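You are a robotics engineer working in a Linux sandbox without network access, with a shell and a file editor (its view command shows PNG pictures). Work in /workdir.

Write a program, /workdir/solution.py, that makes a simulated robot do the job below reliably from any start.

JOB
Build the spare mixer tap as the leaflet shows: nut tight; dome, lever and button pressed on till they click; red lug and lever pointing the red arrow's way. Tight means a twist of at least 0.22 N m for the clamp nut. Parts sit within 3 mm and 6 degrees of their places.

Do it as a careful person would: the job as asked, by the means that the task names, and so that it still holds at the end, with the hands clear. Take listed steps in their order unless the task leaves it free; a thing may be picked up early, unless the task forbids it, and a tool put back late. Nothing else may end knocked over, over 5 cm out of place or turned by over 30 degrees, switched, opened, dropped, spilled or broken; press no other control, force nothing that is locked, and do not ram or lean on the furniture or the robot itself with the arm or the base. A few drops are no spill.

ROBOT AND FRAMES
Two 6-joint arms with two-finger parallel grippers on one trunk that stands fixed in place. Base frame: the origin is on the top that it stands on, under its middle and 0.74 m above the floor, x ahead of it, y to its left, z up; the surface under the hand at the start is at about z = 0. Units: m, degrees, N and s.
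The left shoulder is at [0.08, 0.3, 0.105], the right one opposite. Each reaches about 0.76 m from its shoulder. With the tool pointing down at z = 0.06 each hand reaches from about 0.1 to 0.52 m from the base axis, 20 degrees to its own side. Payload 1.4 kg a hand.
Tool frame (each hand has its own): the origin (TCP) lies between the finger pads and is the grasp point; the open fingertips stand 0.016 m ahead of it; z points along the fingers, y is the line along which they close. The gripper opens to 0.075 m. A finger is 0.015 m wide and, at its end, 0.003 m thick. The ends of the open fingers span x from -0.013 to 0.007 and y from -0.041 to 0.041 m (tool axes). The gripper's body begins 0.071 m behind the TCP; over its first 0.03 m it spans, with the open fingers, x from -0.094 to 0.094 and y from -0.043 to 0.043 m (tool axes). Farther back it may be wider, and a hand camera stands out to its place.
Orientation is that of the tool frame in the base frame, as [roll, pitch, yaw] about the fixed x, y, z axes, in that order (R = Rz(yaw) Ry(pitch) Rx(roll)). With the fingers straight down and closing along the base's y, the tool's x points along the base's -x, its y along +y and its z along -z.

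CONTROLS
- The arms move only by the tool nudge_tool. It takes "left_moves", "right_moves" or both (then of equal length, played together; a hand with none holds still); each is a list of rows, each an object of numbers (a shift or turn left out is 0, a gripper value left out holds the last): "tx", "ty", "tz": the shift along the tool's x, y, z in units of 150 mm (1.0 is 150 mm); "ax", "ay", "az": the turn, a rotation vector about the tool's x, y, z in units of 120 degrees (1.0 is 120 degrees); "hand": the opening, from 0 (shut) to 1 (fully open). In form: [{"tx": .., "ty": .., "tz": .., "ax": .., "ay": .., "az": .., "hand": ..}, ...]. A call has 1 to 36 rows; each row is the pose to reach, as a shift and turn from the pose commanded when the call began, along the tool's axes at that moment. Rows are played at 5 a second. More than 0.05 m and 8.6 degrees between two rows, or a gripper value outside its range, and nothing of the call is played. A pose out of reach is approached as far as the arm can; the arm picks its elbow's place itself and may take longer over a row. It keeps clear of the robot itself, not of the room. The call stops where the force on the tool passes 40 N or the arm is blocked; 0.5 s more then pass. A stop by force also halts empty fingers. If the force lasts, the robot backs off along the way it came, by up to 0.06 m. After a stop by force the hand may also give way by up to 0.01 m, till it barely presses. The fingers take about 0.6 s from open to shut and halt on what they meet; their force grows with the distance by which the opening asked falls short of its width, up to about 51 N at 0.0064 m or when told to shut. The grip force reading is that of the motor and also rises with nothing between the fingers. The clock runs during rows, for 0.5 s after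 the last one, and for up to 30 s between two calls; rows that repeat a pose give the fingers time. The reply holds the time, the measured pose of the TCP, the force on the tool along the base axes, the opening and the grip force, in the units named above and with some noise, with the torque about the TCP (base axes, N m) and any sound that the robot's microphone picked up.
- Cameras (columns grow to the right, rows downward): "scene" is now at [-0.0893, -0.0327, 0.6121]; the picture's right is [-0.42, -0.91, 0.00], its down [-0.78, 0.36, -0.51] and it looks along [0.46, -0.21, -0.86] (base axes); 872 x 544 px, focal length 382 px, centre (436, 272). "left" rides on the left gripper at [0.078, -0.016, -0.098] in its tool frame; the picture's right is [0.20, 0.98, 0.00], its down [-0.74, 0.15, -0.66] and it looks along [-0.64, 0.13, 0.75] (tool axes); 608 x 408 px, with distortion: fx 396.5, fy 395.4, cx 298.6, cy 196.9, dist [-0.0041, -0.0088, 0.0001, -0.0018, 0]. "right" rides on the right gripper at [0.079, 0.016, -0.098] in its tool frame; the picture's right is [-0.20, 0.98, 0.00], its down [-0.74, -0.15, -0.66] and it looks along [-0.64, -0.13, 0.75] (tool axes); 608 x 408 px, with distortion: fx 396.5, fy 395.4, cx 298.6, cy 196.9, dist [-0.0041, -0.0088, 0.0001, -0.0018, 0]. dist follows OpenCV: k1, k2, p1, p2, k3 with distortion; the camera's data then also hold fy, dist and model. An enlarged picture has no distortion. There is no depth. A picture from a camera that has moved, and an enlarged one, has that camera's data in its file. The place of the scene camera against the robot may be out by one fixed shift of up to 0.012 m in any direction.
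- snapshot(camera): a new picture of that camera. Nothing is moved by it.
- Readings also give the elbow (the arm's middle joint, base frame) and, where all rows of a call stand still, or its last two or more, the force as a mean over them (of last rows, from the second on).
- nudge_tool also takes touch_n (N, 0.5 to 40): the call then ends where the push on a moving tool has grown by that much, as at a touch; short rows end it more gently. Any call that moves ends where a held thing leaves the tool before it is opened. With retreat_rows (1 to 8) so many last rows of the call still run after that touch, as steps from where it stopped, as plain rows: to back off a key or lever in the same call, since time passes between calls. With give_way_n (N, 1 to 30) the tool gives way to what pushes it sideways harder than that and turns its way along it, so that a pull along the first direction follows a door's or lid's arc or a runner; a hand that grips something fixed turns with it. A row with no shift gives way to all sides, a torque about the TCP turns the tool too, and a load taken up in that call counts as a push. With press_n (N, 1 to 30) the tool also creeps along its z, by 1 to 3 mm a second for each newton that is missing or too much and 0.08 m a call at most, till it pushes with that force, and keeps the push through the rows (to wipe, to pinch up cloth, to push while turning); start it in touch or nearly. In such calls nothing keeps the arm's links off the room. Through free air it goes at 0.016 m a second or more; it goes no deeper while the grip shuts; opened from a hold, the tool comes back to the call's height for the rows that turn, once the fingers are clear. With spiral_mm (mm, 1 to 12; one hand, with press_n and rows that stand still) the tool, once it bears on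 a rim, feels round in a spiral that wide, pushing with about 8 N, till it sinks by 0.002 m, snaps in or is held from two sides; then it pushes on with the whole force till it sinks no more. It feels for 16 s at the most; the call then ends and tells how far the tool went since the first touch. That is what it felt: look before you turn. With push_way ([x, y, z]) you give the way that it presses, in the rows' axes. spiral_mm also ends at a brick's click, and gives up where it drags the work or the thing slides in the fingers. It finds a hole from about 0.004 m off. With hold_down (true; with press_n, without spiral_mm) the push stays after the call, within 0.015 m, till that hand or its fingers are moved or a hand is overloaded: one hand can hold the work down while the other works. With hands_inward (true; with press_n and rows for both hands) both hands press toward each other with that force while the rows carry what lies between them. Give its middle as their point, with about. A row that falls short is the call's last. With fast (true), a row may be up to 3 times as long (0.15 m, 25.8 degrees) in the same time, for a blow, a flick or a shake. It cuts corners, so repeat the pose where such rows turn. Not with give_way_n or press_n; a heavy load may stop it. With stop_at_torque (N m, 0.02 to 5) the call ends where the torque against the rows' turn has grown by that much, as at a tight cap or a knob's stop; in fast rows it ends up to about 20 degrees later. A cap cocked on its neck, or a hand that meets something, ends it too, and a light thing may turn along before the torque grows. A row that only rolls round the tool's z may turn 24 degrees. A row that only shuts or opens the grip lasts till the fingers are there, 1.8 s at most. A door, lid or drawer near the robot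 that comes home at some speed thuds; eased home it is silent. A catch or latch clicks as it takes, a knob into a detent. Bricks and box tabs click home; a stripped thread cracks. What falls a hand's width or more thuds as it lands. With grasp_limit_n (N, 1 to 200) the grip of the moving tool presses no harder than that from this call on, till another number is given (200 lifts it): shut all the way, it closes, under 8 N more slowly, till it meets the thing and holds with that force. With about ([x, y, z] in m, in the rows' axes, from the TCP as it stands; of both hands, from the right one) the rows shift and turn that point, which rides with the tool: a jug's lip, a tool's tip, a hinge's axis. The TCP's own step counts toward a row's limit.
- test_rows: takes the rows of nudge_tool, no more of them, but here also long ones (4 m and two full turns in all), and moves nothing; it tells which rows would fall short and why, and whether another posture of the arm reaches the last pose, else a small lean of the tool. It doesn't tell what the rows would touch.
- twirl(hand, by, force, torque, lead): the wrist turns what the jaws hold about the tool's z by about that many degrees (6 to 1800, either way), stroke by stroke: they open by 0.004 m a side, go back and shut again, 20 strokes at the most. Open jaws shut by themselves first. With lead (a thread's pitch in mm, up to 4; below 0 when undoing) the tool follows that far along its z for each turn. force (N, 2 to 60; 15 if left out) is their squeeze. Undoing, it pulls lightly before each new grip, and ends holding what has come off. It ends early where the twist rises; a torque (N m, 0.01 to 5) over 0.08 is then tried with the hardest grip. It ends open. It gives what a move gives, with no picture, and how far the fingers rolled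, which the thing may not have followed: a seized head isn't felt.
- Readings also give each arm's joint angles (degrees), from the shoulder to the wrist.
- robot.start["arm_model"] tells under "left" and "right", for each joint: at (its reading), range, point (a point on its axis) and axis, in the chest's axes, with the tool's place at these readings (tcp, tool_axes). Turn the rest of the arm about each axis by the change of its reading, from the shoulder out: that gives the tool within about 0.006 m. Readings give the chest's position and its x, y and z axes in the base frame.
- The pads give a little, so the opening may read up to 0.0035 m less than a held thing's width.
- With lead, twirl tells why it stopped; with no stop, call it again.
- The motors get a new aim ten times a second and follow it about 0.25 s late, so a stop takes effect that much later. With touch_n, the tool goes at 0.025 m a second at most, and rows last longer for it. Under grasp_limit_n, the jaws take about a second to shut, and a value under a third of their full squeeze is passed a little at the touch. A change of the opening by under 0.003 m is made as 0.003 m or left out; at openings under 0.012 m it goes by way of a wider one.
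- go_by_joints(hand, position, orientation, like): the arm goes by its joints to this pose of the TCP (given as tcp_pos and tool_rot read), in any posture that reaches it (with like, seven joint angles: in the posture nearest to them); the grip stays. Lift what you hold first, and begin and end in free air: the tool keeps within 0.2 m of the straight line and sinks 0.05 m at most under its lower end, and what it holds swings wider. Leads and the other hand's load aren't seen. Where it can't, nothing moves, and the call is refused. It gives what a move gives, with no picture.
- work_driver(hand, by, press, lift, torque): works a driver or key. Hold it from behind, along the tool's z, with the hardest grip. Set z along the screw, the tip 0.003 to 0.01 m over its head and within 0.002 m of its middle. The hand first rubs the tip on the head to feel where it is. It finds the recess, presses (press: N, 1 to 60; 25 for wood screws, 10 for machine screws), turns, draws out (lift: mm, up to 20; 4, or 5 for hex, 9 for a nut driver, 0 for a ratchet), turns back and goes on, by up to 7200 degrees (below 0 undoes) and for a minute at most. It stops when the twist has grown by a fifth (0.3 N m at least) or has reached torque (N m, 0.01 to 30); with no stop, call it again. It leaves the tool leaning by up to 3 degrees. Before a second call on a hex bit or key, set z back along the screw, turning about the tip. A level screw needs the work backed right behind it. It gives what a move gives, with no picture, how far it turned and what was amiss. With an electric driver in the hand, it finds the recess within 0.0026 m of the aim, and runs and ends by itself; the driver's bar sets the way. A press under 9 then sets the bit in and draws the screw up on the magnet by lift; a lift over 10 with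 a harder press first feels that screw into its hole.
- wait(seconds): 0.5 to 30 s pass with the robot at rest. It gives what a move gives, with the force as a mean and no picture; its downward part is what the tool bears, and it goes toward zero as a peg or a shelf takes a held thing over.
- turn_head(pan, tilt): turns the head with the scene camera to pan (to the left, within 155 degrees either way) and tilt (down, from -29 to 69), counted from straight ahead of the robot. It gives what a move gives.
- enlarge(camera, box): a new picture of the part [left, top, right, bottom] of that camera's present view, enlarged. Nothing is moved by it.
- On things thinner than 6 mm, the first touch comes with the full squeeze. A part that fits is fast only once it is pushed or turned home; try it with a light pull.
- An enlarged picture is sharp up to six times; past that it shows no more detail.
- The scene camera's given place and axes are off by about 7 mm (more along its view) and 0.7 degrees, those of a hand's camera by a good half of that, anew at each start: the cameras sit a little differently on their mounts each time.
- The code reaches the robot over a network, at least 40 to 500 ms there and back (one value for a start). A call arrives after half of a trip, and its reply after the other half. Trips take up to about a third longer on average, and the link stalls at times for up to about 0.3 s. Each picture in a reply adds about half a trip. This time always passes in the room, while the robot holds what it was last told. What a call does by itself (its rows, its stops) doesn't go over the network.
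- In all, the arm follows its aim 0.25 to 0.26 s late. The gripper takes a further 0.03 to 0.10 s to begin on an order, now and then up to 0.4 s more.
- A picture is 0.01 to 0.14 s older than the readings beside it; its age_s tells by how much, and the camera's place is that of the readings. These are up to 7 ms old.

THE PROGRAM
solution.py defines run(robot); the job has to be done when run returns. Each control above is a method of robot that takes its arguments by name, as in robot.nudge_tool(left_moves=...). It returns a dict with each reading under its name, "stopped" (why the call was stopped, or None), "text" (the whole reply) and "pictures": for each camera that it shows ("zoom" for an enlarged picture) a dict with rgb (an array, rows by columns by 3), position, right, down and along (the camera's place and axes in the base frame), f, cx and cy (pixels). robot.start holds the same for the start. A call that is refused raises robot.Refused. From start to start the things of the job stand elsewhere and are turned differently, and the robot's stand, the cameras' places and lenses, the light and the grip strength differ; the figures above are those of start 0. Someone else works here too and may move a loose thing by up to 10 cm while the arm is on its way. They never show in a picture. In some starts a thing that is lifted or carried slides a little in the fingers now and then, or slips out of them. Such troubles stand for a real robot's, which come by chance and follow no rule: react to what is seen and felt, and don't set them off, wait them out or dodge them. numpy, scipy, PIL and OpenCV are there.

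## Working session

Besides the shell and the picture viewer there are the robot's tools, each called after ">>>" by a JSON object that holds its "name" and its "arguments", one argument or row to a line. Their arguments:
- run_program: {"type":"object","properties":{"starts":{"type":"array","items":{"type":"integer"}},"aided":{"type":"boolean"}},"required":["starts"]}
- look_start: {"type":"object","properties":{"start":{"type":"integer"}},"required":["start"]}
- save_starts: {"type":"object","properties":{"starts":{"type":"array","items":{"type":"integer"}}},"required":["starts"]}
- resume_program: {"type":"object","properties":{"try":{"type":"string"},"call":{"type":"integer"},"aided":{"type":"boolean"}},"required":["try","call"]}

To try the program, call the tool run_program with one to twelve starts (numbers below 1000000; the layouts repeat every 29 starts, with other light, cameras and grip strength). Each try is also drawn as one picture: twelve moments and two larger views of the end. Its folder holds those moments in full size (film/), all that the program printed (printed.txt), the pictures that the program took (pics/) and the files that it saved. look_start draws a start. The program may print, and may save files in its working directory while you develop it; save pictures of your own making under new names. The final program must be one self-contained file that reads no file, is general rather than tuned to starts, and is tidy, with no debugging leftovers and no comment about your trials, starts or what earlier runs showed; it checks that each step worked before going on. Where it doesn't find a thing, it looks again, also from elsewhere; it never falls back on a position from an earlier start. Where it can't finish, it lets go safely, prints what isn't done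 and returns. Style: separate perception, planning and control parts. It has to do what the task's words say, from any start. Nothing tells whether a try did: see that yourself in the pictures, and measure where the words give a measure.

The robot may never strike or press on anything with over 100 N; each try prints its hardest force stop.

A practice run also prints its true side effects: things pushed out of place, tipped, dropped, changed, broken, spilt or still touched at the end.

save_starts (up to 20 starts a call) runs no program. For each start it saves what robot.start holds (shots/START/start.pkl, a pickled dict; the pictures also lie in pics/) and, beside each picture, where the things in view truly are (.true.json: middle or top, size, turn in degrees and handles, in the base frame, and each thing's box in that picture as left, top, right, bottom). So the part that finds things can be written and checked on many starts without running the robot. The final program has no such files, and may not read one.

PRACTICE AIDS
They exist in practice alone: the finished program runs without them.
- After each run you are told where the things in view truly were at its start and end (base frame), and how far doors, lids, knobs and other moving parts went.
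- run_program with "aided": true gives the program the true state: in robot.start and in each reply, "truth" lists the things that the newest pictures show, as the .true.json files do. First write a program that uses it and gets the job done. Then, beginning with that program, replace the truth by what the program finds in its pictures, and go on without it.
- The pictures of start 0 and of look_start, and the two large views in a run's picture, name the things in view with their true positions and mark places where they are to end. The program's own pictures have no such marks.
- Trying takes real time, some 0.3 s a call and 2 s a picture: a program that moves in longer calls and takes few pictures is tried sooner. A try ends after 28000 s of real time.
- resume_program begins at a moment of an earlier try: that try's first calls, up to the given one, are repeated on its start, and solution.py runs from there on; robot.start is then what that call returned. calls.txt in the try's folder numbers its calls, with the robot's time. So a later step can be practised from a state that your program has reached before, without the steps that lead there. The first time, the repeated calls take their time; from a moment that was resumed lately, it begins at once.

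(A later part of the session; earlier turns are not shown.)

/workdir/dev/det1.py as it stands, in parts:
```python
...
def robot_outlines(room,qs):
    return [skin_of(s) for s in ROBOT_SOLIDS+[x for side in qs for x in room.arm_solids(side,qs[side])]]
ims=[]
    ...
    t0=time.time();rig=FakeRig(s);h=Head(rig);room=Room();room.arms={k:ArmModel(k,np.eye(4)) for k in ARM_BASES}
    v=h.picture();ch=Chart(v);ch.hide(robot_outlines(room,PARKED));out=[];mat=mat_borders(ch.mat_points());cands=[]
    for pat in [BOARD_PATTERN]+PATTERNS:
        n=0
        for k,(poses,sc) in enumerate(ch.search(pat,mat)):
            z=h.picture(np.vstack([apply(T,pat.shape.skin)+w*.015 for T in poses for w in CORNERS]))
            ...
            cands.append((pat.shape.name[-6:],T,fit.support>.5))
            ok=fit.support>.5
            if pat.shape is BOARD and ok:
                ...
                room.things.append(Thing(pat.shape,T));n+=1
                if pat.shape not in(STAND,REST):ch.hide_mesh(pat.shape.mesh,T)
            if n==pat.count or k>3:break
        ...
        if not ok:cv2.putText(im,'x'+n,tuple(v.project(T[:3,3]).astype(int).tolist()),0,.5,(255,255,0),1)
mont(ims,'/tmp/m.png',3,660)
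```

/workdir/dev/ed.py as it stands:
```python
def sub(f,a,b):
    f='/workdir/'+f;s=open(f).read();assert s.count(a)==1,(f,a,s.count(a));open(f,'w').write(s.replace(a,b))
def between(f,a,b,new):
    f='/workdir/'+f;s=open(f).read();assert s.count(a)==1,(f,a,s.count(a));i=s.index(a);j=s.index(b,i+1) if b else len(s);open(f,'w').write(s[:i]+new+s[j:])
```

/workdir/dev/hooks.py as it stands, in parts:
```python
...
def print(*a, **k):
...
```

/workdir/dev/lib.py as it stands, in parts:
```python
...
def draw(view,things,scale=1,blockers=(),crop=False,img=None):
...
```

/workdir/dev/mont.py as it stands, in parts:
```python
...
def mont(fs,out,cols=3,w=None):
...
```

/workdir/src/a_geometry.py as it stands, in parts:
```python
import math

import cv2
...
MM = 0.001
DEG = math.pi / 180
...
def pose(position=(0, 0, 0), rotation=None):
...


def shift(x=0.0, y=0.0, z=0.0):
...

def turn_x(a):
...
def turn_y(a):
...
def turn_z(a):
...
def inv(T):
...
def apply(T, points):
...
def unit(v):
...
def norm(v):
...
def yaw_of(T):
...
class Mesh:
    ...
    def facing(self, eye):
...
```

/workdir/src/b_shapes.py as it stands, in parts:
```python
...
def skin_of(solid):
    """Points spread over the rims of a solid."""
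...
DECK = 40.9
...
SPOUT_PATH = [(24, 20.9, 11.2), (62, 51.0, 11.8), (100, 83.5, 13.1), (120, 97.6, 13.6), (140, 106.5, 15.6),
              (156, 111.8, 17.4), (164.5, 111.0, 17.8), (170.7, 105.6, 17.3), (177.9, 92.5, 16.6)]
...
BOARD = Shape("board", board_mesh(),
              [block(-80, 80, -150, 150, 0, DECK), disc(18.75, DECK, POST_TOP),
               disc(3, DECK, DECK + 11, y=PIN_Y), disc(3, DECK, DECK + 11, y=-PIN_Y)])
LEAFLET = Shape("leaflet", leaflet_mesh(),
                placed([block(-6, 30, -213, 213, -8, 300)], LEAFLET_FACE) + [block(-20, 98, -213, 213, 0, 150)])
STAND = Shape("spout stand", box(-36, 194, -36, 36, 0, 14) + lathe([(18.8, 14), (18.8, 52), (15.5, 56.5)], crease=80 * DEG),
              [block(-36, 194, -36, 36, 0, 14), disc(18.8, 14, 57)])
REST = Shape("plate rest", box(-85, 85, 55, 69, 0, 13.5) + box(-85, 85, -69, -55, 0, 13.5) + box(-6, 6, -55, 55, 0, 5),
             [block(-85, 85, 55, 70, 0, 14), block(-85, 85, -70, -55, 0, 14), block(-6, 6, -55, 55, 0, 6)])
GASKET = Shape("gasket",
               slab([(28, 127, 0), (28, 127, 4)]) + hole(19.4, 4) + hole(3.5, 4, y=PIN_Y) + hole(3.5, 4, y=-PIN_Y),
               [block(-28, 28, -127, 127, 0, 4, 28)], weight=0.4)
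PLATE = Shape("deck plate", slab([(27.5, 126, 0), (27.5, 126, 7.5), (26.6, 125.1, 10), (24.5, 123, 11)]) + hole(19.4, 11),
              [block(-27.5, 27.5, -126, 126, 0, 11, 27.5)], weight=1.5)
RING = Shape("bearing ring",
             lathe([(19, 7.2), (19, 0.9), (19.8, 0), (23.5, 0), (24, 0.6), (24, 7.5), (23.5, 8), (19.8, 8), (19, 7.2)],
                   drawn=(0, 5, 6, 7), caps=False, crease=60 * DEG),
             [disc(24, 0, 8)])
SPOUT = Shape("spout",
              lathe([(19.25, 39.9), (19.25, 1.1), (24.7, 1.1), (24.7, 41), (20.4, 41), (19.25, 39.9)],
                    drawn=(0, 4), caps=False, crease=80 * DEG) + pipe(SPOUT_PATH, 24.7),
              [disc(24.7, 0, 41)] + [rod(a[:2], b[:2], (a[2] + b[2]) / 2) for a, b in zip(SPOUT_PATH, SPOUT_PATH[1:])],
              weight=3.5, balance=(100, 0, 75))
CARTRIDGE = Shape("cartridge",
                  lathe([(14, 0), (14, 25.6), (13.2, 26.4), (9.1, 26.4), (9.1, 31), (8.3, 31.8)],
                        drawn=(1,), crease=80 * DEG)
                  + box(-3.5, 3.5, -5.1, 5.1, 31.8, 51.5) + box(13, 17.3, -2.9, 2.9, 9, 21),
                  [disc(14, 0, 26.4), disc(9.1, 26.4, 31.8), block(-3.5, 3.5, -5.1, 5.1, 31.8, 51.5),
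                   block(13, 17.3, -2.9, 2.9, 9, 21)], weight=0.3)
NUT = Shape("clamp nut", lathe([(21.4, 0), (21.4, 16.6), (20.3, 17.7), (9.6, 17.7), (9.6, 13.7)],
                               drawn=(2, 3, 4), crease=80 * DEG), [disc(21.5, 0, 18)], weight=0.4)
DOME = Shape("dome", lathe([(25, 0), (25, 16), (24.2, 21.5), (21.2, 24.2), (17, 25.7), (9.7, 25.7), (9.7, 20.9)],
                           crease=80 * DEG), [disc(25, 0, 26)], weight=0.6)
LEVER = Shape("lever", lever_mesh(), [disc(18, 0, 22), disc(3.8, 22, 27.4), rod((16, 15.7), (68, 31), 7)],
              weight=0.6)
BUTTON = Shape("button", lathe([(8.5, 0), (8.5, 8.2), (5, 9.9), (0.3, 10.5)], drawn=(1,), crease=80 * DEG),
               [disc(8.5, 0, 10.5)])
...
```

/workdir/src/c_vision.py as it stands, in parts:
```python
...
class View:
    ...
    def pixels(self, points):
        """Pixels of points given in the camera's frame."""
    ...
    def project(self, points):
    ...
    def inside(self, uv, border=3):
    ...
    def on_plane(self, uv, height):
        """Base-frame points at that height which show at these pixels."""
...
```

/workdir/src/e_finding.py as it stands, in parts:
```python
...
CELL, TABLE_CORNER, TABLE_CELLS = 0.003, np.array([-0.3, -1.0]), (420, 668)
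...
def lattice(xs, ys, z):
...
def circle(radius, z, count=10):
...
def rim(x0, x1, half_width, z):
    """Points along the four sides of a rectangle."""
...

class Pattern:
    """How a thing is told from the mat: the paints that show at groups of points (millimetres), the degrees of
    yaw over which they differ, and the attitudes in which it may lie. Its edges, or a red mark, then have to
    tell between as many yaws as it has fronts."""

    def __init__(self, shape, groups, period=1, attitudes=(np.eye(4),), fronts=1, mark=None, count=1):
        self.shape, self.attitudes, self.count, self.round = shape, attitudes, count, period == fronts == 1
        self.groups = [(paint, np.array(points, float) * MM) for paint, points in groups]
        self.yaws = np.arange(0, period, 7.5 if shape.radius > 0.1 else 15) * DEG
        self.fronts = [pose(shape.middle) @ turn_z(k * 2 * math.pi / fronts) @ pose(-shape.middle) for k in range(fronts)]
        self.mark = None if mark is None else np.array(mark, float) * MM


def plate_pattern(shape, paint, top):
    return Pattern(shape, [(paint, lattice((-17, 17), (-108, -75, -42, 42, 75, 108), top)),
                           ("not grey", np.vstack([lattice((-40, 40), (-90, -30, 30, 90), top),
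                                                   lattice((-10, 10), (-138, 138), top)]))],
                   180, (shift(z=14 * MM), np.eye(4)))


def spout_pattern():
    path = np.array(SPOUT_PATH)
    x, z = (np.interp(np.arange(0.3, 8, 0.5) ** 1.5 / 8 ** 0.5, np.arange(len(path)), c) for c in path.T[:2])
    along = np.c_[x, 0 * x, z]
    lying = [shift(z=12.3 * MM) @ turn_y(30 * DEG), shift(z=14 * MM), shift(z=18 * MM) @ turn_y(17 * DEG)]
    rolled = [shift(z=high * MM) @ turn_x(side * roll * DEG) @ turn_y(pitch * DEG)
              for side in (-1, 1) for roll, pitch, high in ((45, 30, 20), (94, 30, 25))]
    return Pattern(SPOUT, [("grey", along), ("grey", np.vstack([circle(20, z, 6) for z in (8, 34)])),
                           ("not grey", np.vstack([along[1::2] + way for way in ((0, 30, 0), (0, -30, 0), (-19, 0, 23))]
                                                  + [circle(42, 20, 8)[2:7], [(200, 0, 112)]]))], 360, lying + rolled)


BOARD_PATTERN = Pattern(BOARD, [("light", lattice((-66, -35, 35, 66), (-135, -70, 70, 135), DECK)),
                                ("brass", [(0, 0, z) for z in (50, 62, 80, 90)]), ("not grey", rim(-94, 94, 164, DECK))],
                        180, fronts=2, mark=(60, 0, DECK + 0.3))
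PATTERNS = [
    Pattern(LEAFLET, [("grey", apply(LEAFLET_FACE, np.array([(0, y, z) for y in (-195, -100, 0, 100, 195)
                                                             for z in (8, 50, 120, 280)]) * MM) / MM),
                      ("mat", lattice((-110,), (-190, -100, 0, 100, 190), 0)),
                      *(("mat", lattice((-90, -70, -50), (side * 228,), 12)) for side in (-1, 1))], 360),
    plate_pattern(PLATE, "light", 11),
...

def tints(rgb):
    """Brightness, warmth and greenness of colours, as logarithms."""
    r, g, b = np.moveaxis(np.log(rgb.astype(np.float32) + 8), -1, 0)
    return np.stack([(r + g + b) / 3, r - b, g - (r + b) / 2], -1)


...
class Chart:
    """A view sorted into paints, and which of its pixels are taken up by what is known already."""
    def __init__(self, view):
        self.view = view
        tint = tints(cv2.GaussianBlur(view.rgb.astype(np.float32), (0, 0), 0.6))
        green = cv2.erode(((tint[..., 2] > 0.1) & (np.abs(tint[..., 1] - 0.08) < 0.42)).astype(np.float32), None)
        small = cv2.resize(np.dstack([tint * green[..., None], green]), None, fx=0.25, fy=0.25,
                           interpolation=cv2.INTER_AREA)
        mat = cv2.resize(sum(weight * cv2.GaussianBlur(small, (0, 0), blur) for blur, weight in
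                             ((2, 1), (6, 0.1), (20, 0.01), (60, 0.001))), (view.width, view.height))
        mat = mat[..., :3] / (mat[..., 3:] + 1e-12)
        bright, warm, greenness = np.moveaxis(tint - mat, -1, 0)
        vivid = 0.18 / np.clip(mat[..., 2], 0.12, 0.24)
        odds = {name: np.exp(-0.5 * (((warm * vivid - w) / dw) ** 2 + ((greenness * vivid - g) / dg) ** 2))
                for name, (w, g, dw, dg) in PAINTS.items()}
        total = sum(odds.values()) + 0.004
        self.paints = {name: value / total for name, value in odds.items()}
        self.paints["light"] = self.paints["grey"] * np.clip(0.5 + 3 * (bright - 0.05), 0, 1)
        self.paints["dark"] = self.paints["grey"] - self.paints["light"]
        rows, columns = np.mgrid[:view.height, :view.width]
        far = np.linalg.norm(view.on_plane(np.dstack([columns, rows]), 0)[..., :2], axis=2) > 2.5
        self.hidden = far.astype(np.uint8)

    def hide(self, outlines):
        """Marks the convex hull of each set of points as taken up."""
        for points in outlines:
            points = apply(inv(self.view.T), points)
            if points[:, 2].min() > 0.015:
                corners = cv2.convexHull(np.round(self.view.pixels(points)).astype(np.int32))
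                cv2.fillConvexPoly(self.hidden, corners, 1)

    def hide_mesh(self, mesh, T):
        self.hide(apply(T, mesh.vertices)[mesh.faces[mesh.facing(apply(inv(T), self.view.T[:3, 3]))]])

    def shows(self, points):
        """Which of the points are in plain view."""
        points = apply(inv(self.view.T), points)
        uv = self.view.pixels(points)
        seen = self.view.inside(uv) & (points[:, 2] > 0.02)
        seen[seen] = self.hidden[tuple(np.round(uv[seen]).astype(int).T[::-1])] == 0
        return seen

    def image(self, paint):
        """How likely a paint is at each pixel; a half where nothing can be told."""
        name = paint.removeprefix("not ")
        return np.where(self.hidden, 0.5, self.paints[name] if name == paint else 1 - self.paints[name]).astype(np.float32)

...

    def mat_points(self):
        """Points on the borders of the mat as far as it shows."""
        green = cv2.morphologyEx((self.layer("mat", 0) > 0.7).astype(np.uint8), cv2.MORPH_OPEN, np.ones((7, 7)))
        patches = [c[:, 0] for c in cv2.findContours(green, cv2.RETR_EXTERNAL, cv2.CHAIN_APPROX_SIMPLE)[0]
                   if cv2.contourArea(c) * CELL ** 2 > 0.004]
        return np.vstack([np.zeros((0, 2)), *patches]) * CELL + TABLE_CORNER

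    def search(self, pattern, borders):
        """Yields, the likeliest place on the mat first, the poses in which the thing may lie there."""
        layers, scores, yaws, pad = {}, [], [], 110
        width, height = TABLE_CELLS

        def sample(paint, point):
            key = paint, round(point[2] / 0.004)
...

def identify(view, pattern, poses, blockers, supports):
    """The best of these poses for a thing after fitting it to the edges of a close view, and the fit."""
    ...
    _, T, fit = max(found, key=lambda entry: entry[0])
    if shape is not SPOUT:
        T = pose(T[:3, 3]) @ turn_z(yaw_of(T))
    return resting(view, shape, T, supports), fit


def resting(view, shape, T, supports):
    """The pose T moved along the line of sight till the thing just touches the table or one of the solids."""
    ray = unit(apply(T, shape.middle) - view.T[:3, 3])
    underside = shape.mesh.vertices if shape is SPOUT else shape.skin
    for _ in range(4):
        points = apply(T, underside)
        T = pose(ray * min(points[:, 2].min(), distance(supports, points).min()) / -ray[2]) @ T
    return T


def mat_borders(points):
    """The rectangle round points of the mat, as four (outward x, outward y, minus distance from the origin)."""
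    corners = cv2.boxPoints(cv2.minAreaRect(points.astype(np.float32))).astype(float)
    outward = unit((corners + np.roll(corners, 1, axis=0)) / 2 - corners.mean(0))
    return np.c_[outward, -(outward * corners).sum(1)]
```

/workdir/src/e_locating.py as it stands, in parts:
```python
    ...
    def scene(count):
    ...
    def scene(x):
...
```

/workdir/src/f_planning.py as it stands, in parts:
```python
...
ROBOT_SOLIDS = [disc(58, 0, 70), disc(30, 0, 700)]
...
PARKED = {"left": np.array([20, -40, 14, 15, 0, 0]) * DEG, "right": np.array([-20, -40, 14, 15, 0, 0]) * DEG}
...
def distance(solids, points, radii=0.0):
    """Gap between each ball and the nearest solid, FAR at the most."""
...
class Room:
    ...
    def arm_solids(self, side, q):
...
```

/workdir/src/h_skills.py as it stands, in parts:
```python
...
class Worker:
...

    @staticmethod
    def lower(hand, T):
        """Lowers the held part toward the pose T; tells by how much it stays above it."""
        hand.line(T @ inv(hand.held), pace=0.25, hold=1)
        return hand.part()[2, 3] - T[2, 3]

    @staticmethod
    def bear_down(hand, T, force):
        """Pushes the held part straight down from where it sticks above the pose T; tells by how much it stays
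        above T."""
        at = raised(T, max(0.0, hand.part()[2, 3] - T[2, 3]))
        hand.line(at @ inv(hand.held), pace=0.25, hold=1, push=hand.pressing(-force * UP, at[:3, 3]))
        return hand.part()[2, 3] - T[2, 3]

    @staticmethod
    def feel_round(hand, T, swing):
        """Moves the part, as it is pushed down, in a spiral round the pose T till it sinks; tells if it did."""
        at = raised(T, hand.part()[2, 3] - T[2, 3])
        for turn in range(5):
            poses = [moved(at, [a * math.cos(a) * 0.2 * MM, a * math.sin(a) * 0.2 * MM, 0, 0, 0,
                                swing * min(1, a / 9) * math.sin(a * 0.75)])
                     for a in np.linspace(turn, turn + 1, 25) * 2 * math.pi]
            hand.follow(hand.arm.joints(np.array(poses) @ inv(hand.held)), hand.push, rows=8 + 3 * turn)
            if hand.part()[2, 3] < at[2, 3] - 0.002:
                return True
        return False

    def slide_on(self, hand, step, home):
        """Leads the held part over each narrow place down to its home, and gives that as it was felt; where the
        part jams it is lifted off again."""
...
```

View /tmp/m.png

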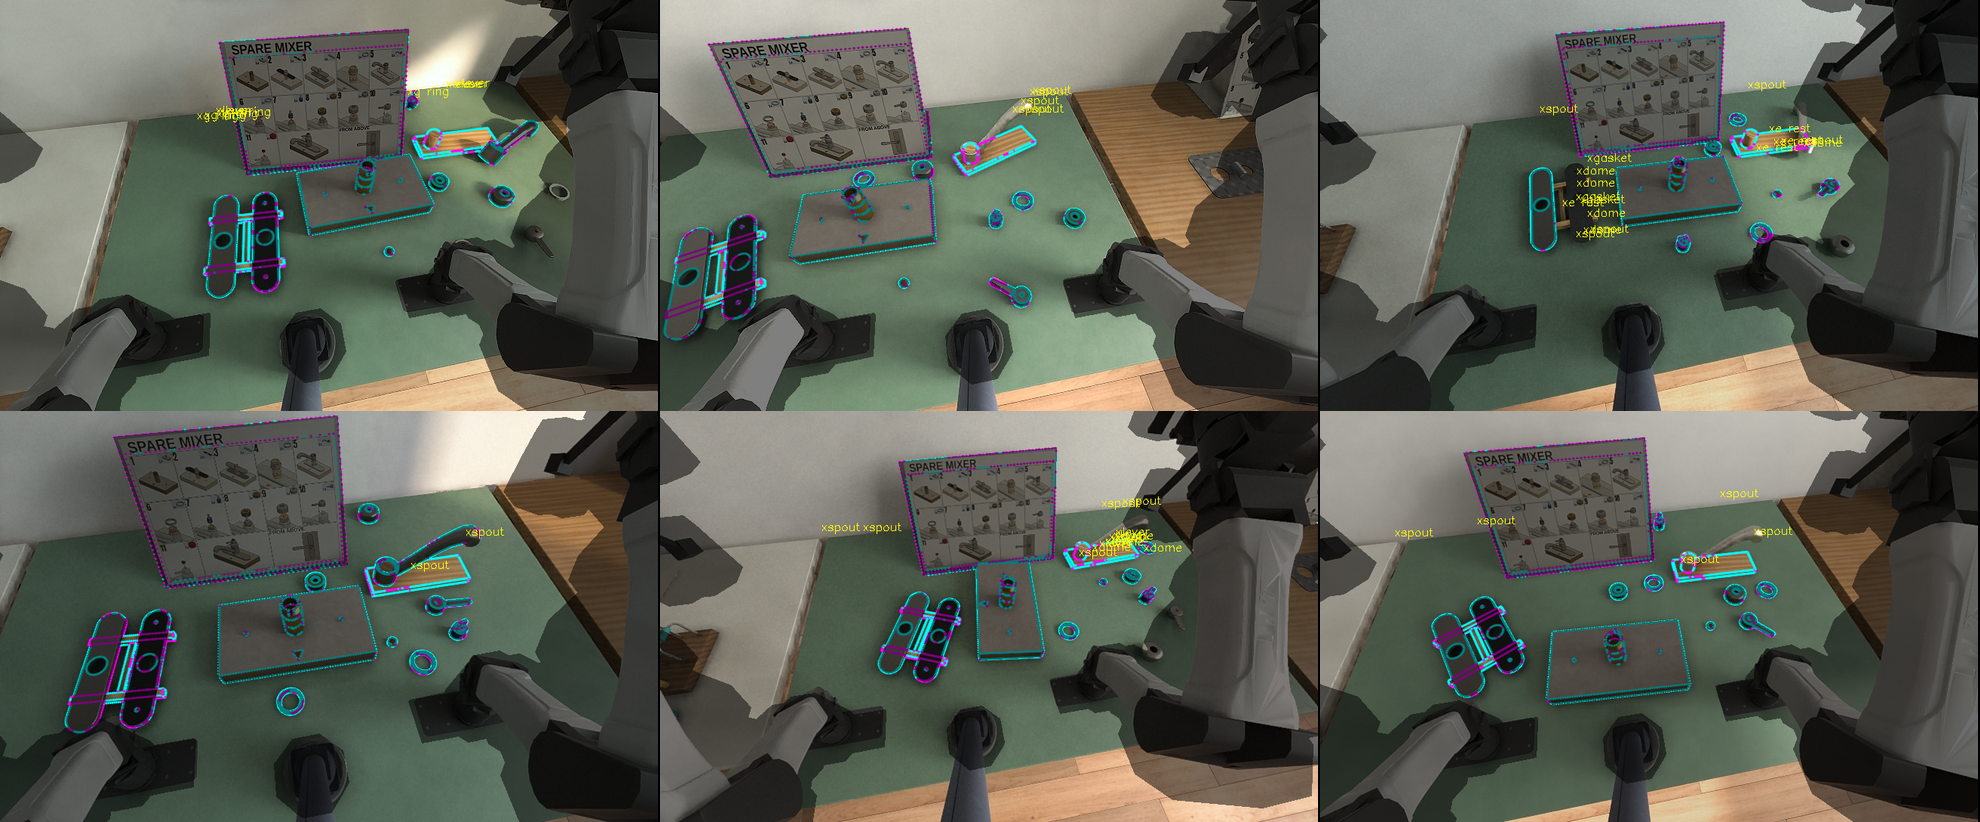

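```bash
cd /workdir; cat > dev/p.py <<'E'
from ed import *
f='src/e_finding.py'
between(f,'class Pattern:','def tints(','''class Pattern:
    """How a thing is told from the mat. Each form is an attitude in which it may lie, with the paints at groups of
    points (millimetres) on it and round it; period is the yaw in degrees over which they differ. Its edges, or a
    red mark, then have to tell between as many yaws as it has fronts."""

    def __init__(self, shape, forms, period=1, fronts=1, mark=None, count=1):
        self.shape, self.forms, self.count, self.round = shape, forms, count, period == fronts == 1
        self.yaws = np.arange(0, period, 7.5 if shape.radius > 0.1 else 15) * DEG
        self.fronts = [pose(shape.middle) @ turn_z(k * 2 * math.pi / fronts) @ pose(-shape.middle) for k in range(fronts)]
        self.mark = None if mark is None else np.array(mark, float) * MM


def form(on, around, attitude=np.eye(4)):
    return attitude, *([(paint, np.array(points, float) * MM) for paint, points in groups] for groups in (on, around))


def plate_forms(paint, top):
    return [form([(paint, lattice((-17, 17), (-108, -75, -42, 42, 75, 108), top))],
                 [("not grey", lattice((-40, 40), (-90, -30, 30, 90), top)),
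                  ("not grey", lattice((-10, 10), (-138, 138), top))], shift(z=height * MM)) for height in (14, 0)]


def spout_form(height, roll, pitch):
    attitude = shift(z=height * MM) @ turn_x(roll * DEG) @ turn_y(pitch * DEG)
    path, level = np.array(SPOUT_PATH), attitude[:2, :3]
    x, z = (np.interp(np.arange(0.8, 8, 0.6) ** 1.6 / 8 ** 0.6, np.arange(len(path)), c) for c in path.T[:2])
    along = np.c_[x, 0 * x, z]
    ahead = unit(level @ (along[5] - along[0])) @ level
    aside = np.cross(attitude[2, :3], ahead)
    hub = [(0, 0, 21) + 46 * (ahead * math.cos(a) + aside * math.sin(a)) for a in np.arange(90, 271, 45) * DEG]
    return form([("grey", along), ("grey", np.vstack([circle(22, z, 6) for z in (10, 34)]))],
                [("not grey", np.vstack([along[:8] + 30 * aside, along[:8] - 30 * aside])),
                 ("not grey", np.vstack([hub, along[-3] + 42 * ahead]))], attitude)


BOARD_PATTERN = Pattern(BOARD, [form([("light", lattice((-66, -35, 35, 66), (-135, -70, 70, 135), DECK)),
                                      ("brass", [(0, 0, z) for z in (50, 62, 80, 90)])],
                                     [("not grey", rim(-94, 94, 164, DECK))])], 180, fronts=2, mark=(60, 0, DECK + 0.3))
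PATTERNS = [
    Pattern(LEAFLET, [form([("grey", lattice((-88 + 0.58 * z,), (-195, -100, 0, 100, 195), z + 8)) for z in (3, 45)],
                           [("mat", lattice((-110,), (-190, -100, 0, 100, 190), 0)),
                            *(("mat", lattice((-90, -70, -50), (side * 228,), 12)) for side in (-1, 1))])], 360),
    Pattern(PLATE, plate_forms("light", 11), 180),
    Pattern(GASKET, plate_forms("dark", 4), 180),
    Pattern(REST, [form([("wood", lattice((-80, -10, 0, 10, 80), (-62, 62), 12)),
                         ("wood", lattice((0,), (-40, -20, 0, 20, 40), 5))],
                        [("not wood", lattice((-100, -12, 12, 100), (-88, 88), 12))])], 180),
    Pattern(STAND, [form([("wood", lattice((-26, 30, 80, 130, 184), (-26, 0, 26), 14))],
                         [("not wood", rim(-48, 206, 50, 14))])], 180, fronts=2),
    Pattern(SPOUT, [spout_form(*lie) for lie in ((14, 0, 0), (18, 0, 17), (12.3, 0, 30), (20, 45, 30), (20, -45, 30),
                                                 (25, 92, 30), (25, -92, 30))], 360),
    Pattern(NUT, [form([("brass", circle(16, 16))], [("not brass", circle(34, 10))])]),
    Pattern(CARTRIDGE, [form([("blue", np.vstack([circle(7, 9, 5), circle(11, 22, 5)]))], [("not blue", circle(30, 12))])],
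            fronts=12, mark=(17.6, 0, 15)),
    Pattern(BUTTON, [form([("red", circle(4, 8, 5))], [("mat", circle(20, 5))])]),
    Pattern(LEVER, [form([("grey", circle(11, 20, 8)), ("grey", [(x, 0, 12 + 0.3 * x) for x in (28, 38, 48, 58)])],
                         [("not grey", circle(32, 12)[2:9]), ("not grey", lattice((42, 58), (-20, 20), 26))])], 360),
    Pattern(DOME, [form([("grey", np.vstack([circle(17, 24), circle(20, 12)]))], [("not grey", circle(40, 13))])]),
    Pattern(RING, [form([("light", circle(21.5, 6, 14))], [("mat", circle(6, 4, 4)), ("mat", circle(34, 4, 14))])], count=2)]


def likeness(form_, T, sample):
    """How well the paints suit a form at pose T, from 0 to 1; sample gives a paint's likelihood at a point."""
    return math.prod((sum(sample(paint, p) for p in apply(T, points)) / len(points) + 0.03) ** (0.5 / len(groups))
                     for groups in form_[1:] for paint, points in groups)


''')
between(f,'    def hide(self','    def shows(self','''    def cover(self, outlines):
        """Mask of the convex hulls of sets of points."""
        mask = np.zeros(self.hidden.shape, np.uint8)
        for points in outlines:
            points = apply(inv(self.view.T), points)
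            if points[:, 2].min() > 0.015:
                cv2.fillConvexPoly(mask, cv2.convexHull(np.round(self.view.pixels(points)).astype(np.int32)), 1)
        return mask

    def hide(self, mesh, T):
        faces = apply(T, mesh.vertices)[mesh.faces[mesh.facing(apply(inv(T), self.view.T[:3, 3]))]]
        self.hidden |= cv2.dilate(self.cover(faces), None) > 0

    def hide_robot(self, solids):
        """Hides the large patches within the rough outline of the robot, but not small things beside it."""
        rough = self.cover(map(skin_of, solids))
        _, patches, sizes, _ = cv2.connectedComponentsWithStats(rough & (self.paints["mat"] < 0.5), connectivity=4)
        self.hidden |= (patches > 0) & (sizes[patches, cv2.CC_STAT_AREA] > (0.09 * self.view.focal[0]) ** 2)

    def hide_beyond(self, borders):
        self.hidden |= (self.ground @ borders[:, :2].T + borders[:, 2] > -0.01).any(2)

''')
between(f,'        rows, columns = np.mgrid[:view','    def cover(','''        self.ground = view.on_plane(np.dstack(np.mgrid[:view.height, :view.width][::-1]), 0)[..., :2]
        self.hidden = np.linalg.norm(self.ground, axis=2) > 2.5

''')
between(f,'    def image(self','    def mat_points(','''    @staticmethod
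    def unknown(paint):
        """What counts for a paint where it cannot be seen."""
        return 0.55 if paint.startswith(("not", "mat")) else 0.3

    def image(self, paint):
        """How likely a paint is at each pixel."""
        name = paint.removeprefix("not ")
        return np.where(self.hidden, self.unknown(paint), self.paints[name] if name == paint else 1 - self.paints[name])

    def layer(self, paint, height):
        """The same for each cell of the table, at that height."""
        back, (fx, fy), (cx, cy) = inv(self.view.T), self.view.focal, self.view.centre
        plane = np.c_[back[:3, 0] * CELL, back[:3, 1] * CELL, apply(back, np.r_[TABLE_CORNER, height])]
        return cv2.warpPerspective(self.image(paint).astype(np.float32),
                                   np.array([[fx, 0, cx], [0, fy, cy], [0, 0, 1]]) @ plane, TABLE_CELLS,
                                   flags=cv2.INTER_LINEAR | cv2.WARP_INVERSE_MAP, borderValue=self.unknown(paint))

    def match(self, pattern, T):
        """How well the paints suit the thing at this pose."""
        image = functools.cache(self.image)

        def sample(paint, point):
            uv = self.view.project(point)
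            return image(paint)[round(uv[1]), round(uv[0])] if self.view.inside(uv) else self.unknown(paint)

        return max(likeness(form_, T, sample) for form_ in pattern.forms)

''')
between(f,'    def search(self','def identify(','''    def search(self, pattern):
        """Yields, the likeliest place first, the poses in which the thing may lie there."""
        (width, height), pad, scores, yaws = TABLE_CELLS, 110, [], []

        @functools.cache
        def layer(paint, level):
            return np.pad(self.layer(paint, level * 0.004), pad)

        def sample(paint, point):
            x, y = pad + np.round(point[:2] / CELL).astype(int)
            return layer(paint, round(point[2] / 0.004))[y:y + height, x:x + width]

        def centred(T):
            return shift(*-apply(T, pattern.shape.middle)[:2]) @ T

        for form_ in pattern.forms:
            maps = np.array([likeness(form_, centred(turn_z(yaw) @ form_[0]), sample) for yaw in pattern.yaws])
            scores.append(maps.max(0))
            yaws.append(maps.argmax(0))
        scores = np.array(scores)
        while scores.max() > 0.62:
            _, row, column = np.unravel_index(scores.argmax(), scores.shape)
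            near = np.hypot(*np.ogrid[-row:height - row, -column:width - column]) * CELL < 0.012 + pattern.shape.radius / 3
            poses = []
            for score, yaw, form_ in zip(scores * near, yaws, pattern.forms):
                row, column = np.unravel_index(score.argmax(), score.shape)
                if score.max() > scores.max() - 0.12:
                    poses.append(shift(*TABLE_CORNER + (column * CELL, row * CELL))
                                 @ centred(turn_z(pattern.yaws[yaw[row, column]]) @ form_[0]))
            yield poses, scores.max()
            scores[:, near] = 0


''')
between(f,'    if shape is not SPOUT:\n','def mat_borders','''    ray = unit(apply(T, shape.middle) - view.T[:3, 3])
    print('      z',shape.name,T[2,3]*1e3) if shape in (PLATE,GASKET) else 0
    if shape is SPOUT:
        for _ in range(4):
            points = apply(T, shape.mesh.vertices)
            T = pose(ray * min(points[:, 2].min(), distance(supports, points).min()) / -ray[2]) @ T
        return T, fit
    rise = min((form_[0][2, 3] - T[2, 3] for form_ in pattern.forms), key=abs)
    return pose(T[:3, 3] + ray * rise / ray[2]) @ turn_z(yaw_of(T)), fit


''')
sub('src/a_geometry.py','import math\n','import functools\nimport math\n')
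f='dev/det1.py'
sub(f,'ch.search(pat,mat)','ch.search(pat)')
sub(f,'[skin_of(s) for s in ROBOT_SOLIDS+[x for side in qs for x in room.arm_solids(side,qs[side])]]','ROBOT_SOLIDS+[x for side in qs for x in room.arm_solids(side,qs[side])]')
s=open('/workdir/'+f).read().replace('ch.hide(robot','ch.hide_robot(robot').replace('hide_mesh','hide').replace(';cands=[]',';cands=[];ch.hide_beyond(mat)').replace('ch.hidden*=0;ch.hide_robot(robot_outlines(room,PARKED))','ch=Chart(v);ch.hide_robot(robot_outlines(room,PARKED));ch.hide_beyond(mat_borders(ch.mat_points()))').replace('k>3','k>1')
open('/workdir/'+f,'w').write(s)
E
(cd dev; python p.py; python det1.py 0 5 6 8 9 11 | paste -s -d' ' | sed 's/ *z deck plate/\nzp/g; s/ *z gasket/ zg/g; s/\(\.[0-9]\)[0-9]\{5,\}/\1/g')
```

```text
zp 10.2 zg 13.6 0 5.0s boa 95/93; lea 95/76; pla 98/93; gas 94/91; Xres 92/18; res 92/85; sta 96/74; spo 88/75; nut 100/92; car 91/86; but 101/96; lev 92/50; dom 89/87; rin 88/77; MISSING bearing ring
zp 3.5 zg 14.3 5 4.9s boa 99/92; lea 98/72; pla 86/91 !![  8.  14. -14.] -1; gas 98/82; Xres 91/7; res 90/64; sta 98/77; spo 89/88; nut 102/92; car 88/90; but 101/95; lev 98/50 !![-2.  2.  0.] 5; dom 91/83; rin 96/82; rin 93/83
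zp 9.0 zg 14.0 zg 12.8 zg -3.0 6 5.4s boa 100/90; lea 98/72; pla 98/94; Xgas 95/30; Xgas 70/14; Xgas 68/21; MISSING gasket; res 95/53; sta 92/62; Xspo 91/24; spo 90/75; nut 95/89; car 93/83; but 101/94; lev 97/82; dom 93/72; rin 95/79; rin 78/63
zp 3.3 zg 14.0 8 4.9s boa 99/93; lea 98/75; pla 96/84 !![  5.  11. -14.] -1; gas 95/70; res 91/67; sta 98/77; spo 90/80 !![ 5. -1. -2.] -0; nut 96/83; car 96/83; but 101/97; lev 98/81; dom 91/79; rin 97/78; rin 97/79
zp 9.2 zg 12.9 9 5.0s boa 91/94; lea 95/80; pla 99/92; gas 97/68; res 96/85; sta 97/76; Xspo 88/19; spo 86/84; nut 100/91; car 96/78; but 100/94; lev 97/50; dom 97/77; rin 97/80; rin 94/78
zp 8.4 zg 14.3 11 4.9s boa 99/91; lea 98/76; pla 99/94; gas 98/83; res 92/84; sta 96/79; spo 89/50; nut 101/88; car 95/76; but 101/94; lev 99/83; dom 97/81; rin 97/80; rin 96/82
```

View /tmp/m.png

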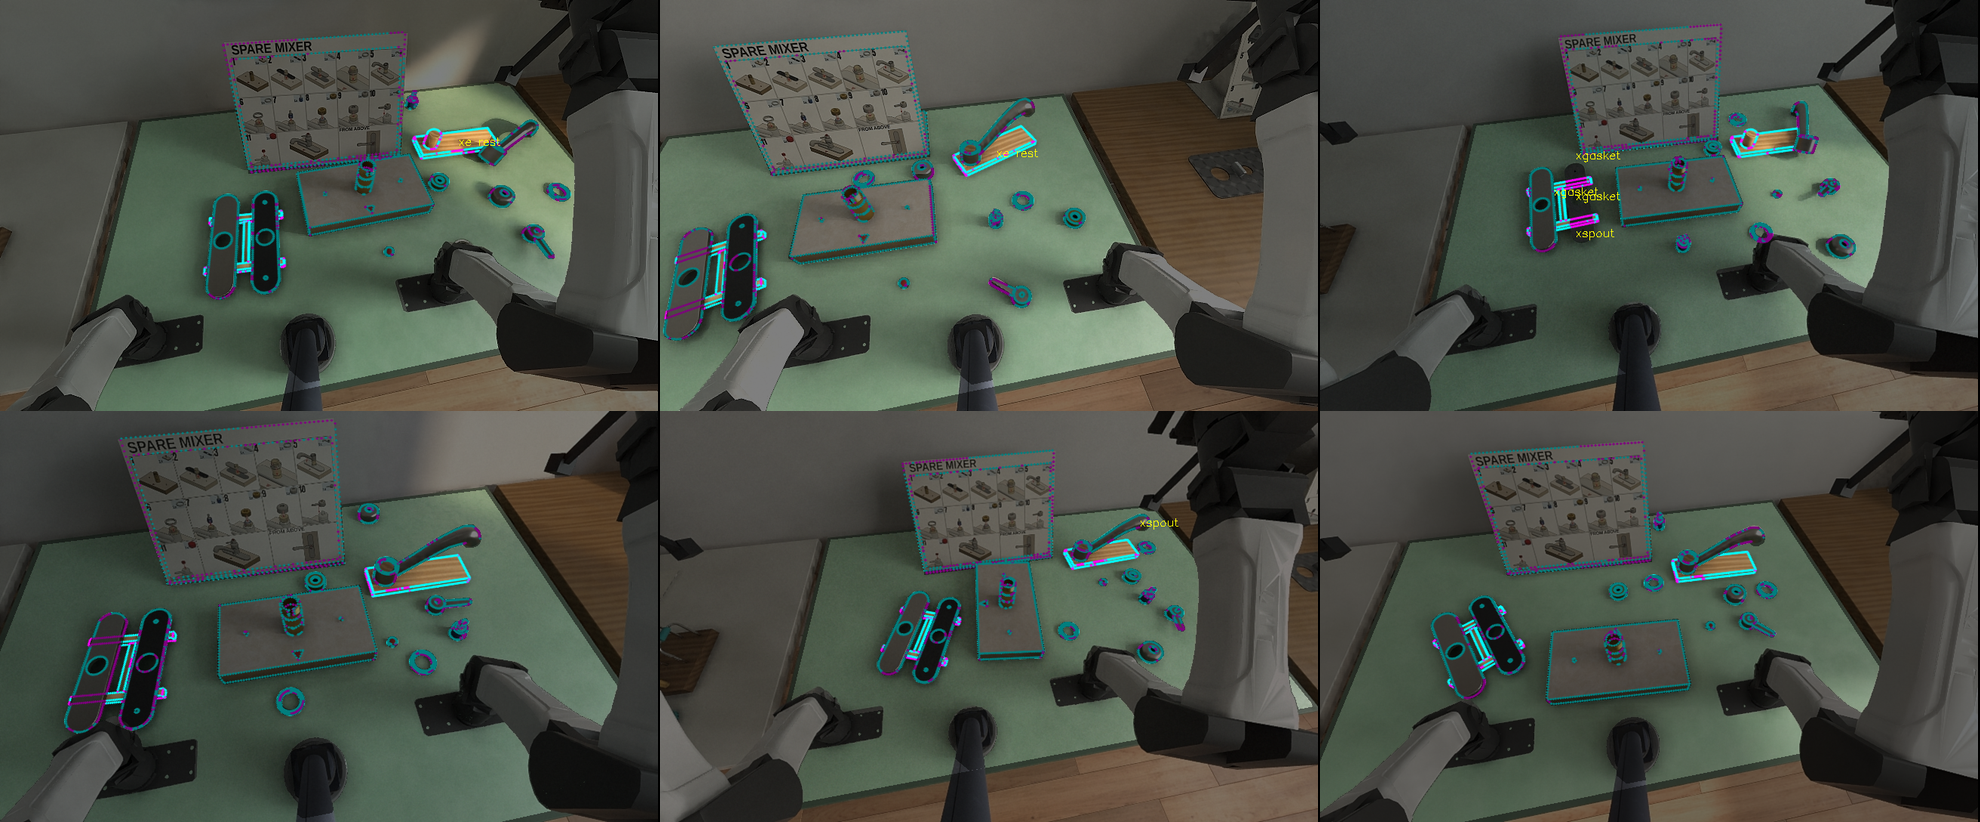

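```bash
cd /workdir; cat > dev/p.py <<'E'
from ed import *
f='src/e_finding.py'
sub(f,"    print('      z',shape.name,T[2,3]*1e3) if shape in (PLATE,GASKET) else 0\n","")
between(f,'    rise = min((form_','def mat_borders','''    levels = [pose(T[:3, 3] + ray * (form_[0][2, 3] - T[2, 3]) / ray[2]) @ turn_z(yaw_of(T)) for form_ in pattern.forms]
    return next((T for T in levels if distance(supports, apply(T, shape.skin)).min() < 0.008), levels[-1]), fit


''')
s=open('/workdir/'+f).read()
a=s.index('    Pattern(PLATE');b=s.index('    Pattern(REST');c=s.index('    Pattern(SPOUT');d=s.index('    Pattern(STAND')
s=s[:a]+s[d:c]+s[b:d]+s[a:b]+s[c:];open('/workdir/'+f,'w').write(s)
f='dev/det1.py'
sub(f,"ok=fit.support>.5","ok=fit.support>.4\n            if fit.support<.66 and sc>.85:im=draw(z,[(pat.shape.mesh,fit.scene(fit.x)[0][2])]);cv2.putText(im,'%d %s %.2f'%(s,pat.shape.name,fit.support),(5,30),0,1,(255,255,0),2);weak.append(im)")
sub(f,"ims=[]","ims=[];weak=[]")
sub(f,"mont(ims,'/tmp/m.png',3,660)","mont(ims,'/tmp/m.png',3,660);weak and mont(weak,'/tmp/w.png',4,480)")
sub(f,"if pat.shape not in(STAND,REST):ch","if pat.shape is not REST or 1:ch")
sub(f,"if pat.shape is not REST or 1:ch","if pat.shape not in(STAND,REST):ch")
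E
(cd dev; python p.py; python det1.py 0 1 2 3 4 5 6 7 8 9 10 11)
```

```text
0 4.8s boa 95/93; lea 95/76; sta 96/74; res 97/44; pla 98/95; gas 94/91; spo 88/75; nut 100/92; car 91/86; but 101/96; lev 92/50; dom 89/87; rin 88/77; MISSING bearing ring
1 5.3s boa 100/92; lea 98/77; sta 93/75; Xres 92/38; Xres 85/11; Xres 80/2; MISSING plate rest; pla 98/91 !![ 10.  14. -14.] -1; gas 97/91 !![  9.  11. -14.] -0; spo 93/82; nut 102/73; car 85/82; but 100/92; lev 98/62; dom 98/72; rin 98/85; rin 97/85
2 5.2s boa 96/93; lea 96/76; sta 82/83; Xres 91/31; Xres 86/10; Xres 81/10; MISSING plate rest; pla 80/83 !![ 12.  14. -14.] -1; gas 99/88 !![ 10.  12. -14.] -0; spo 88/87; nut 102/80; car 94/88; but 101/96; lev 98/80; dom 97/82; rin 97/89; rin 96/85
3 4.9s boa 100/92; lea 99/78; sta 91/88; Xres 92/39; Xres 87/7; Xres 84/6; MISSING plate rest; pla 100/90 !![ 13.  13. -14.] -1; gas 97/87 !![ 11.   9. -14.] -1; spo 89/84; nut 102/88; car 96/88; but 100/95; lev 99/87; dom 98/82; rin 98/84; rin 97/85
4 5.1s boa 100/84; lea 98/74; sta 95/89; Xres 93/38; Xres 85/4; Xres 85/5; MISSING plate rest; pla 99/89 !![ 10.  13. -14.] -1; gas 96/83 !![ 10.  10. -14.] -0; spo 96/71 !![ 2. -2.  1.] -98; nut 99/82; car 91/85; but 101/98; lev 99/86; dom 89/84; rin 98/72; rin 97/77
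5 5.1s boa 99/92; lea 98/72; sta 98/77; Xres 93/39; Xres 91/8; Xres 87/7; MISSING plate rest; pla 86/91 !![  8.  14. -14.] -1; gas 98/82 !![  8.  12. -14.] -0; spo 89/88; nut 102/92; car 88/90; but 101/95; lev 98/50 !![-2.  2.  0.] 5; dom 91/83; rin 96/82; rin 93/83
6 5.6s boa 100/90; lea 98/72; sta 92/62; Xres 97/39; Xres 91/14; Xres 84/8; MISSING plate rest; pla 98/94 !![  9.   5. -14.] -0; Xgas 95/30; Xgas 70/14; Xgas 68/19; MISSING gasket; Xspo 91/24; spo 90/75; nut 95/89; car 93/83; but 101/94; lev 97/82; dom 93/72; rin 95/79; rin 78/63
7 5.3s boa 99/93; lea 81/78; sta 91/72; Xres 91/36; Xres 86/8; Xres 84/20; MISSING plate rest; pla 94/87 !![  7.  13. -14.] -0; gas 96/83 !![  7.   9. -14.] 1; spo 85/86; nut 95/87; car 91/78 !![6. 1. 0.] 179; but 101/96; lev 99/79; dom 98/80; rin 93/84; rin 62/79
8 5.4s boa 99/93; lea 98/75; sta 98/77; res 96/46; pla 96/84; gas 95/70; spo 90/80 !![ 5. -1. -2.] -0; nut 96/83; car 96/83; but 101/97; lev 98/81; dom 91/79; rin 97/78; rin 97/79
9 5.7s boa 91/94; lea 95/80; sta 97/76; res 98/45; pla 99/93; gas 97/67; Xspo 88/19; spo 86/84; nut 100/91; car 96/78; but 100/94; lev 97/50; dom 97/77; rin 97/80; rin 94/78
10 5.8s boa 96/93; lea 97/74; Xsta 92/30; sta 77/44 !![  1. -59.   0.] -179; res 94/46; pla 99/90; Xgas 92/28; Xgas 75/15; Xgas 71/22; MISSING gasket; spo 95/89; nut 102/75; car 88/81; but 100/96; lev 97/82; dom 98/82; rin 97/74; rin 96/73
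11 5.6s boa 99/91; lea 98/76; sta 96/79; res 98/42; pla 99/94; gas 98/83; spo 89/50; nut 101/88; car 95/76; but 101/94; lev 99/83; dom 97/81; rin 97/80; rin 96/82
```

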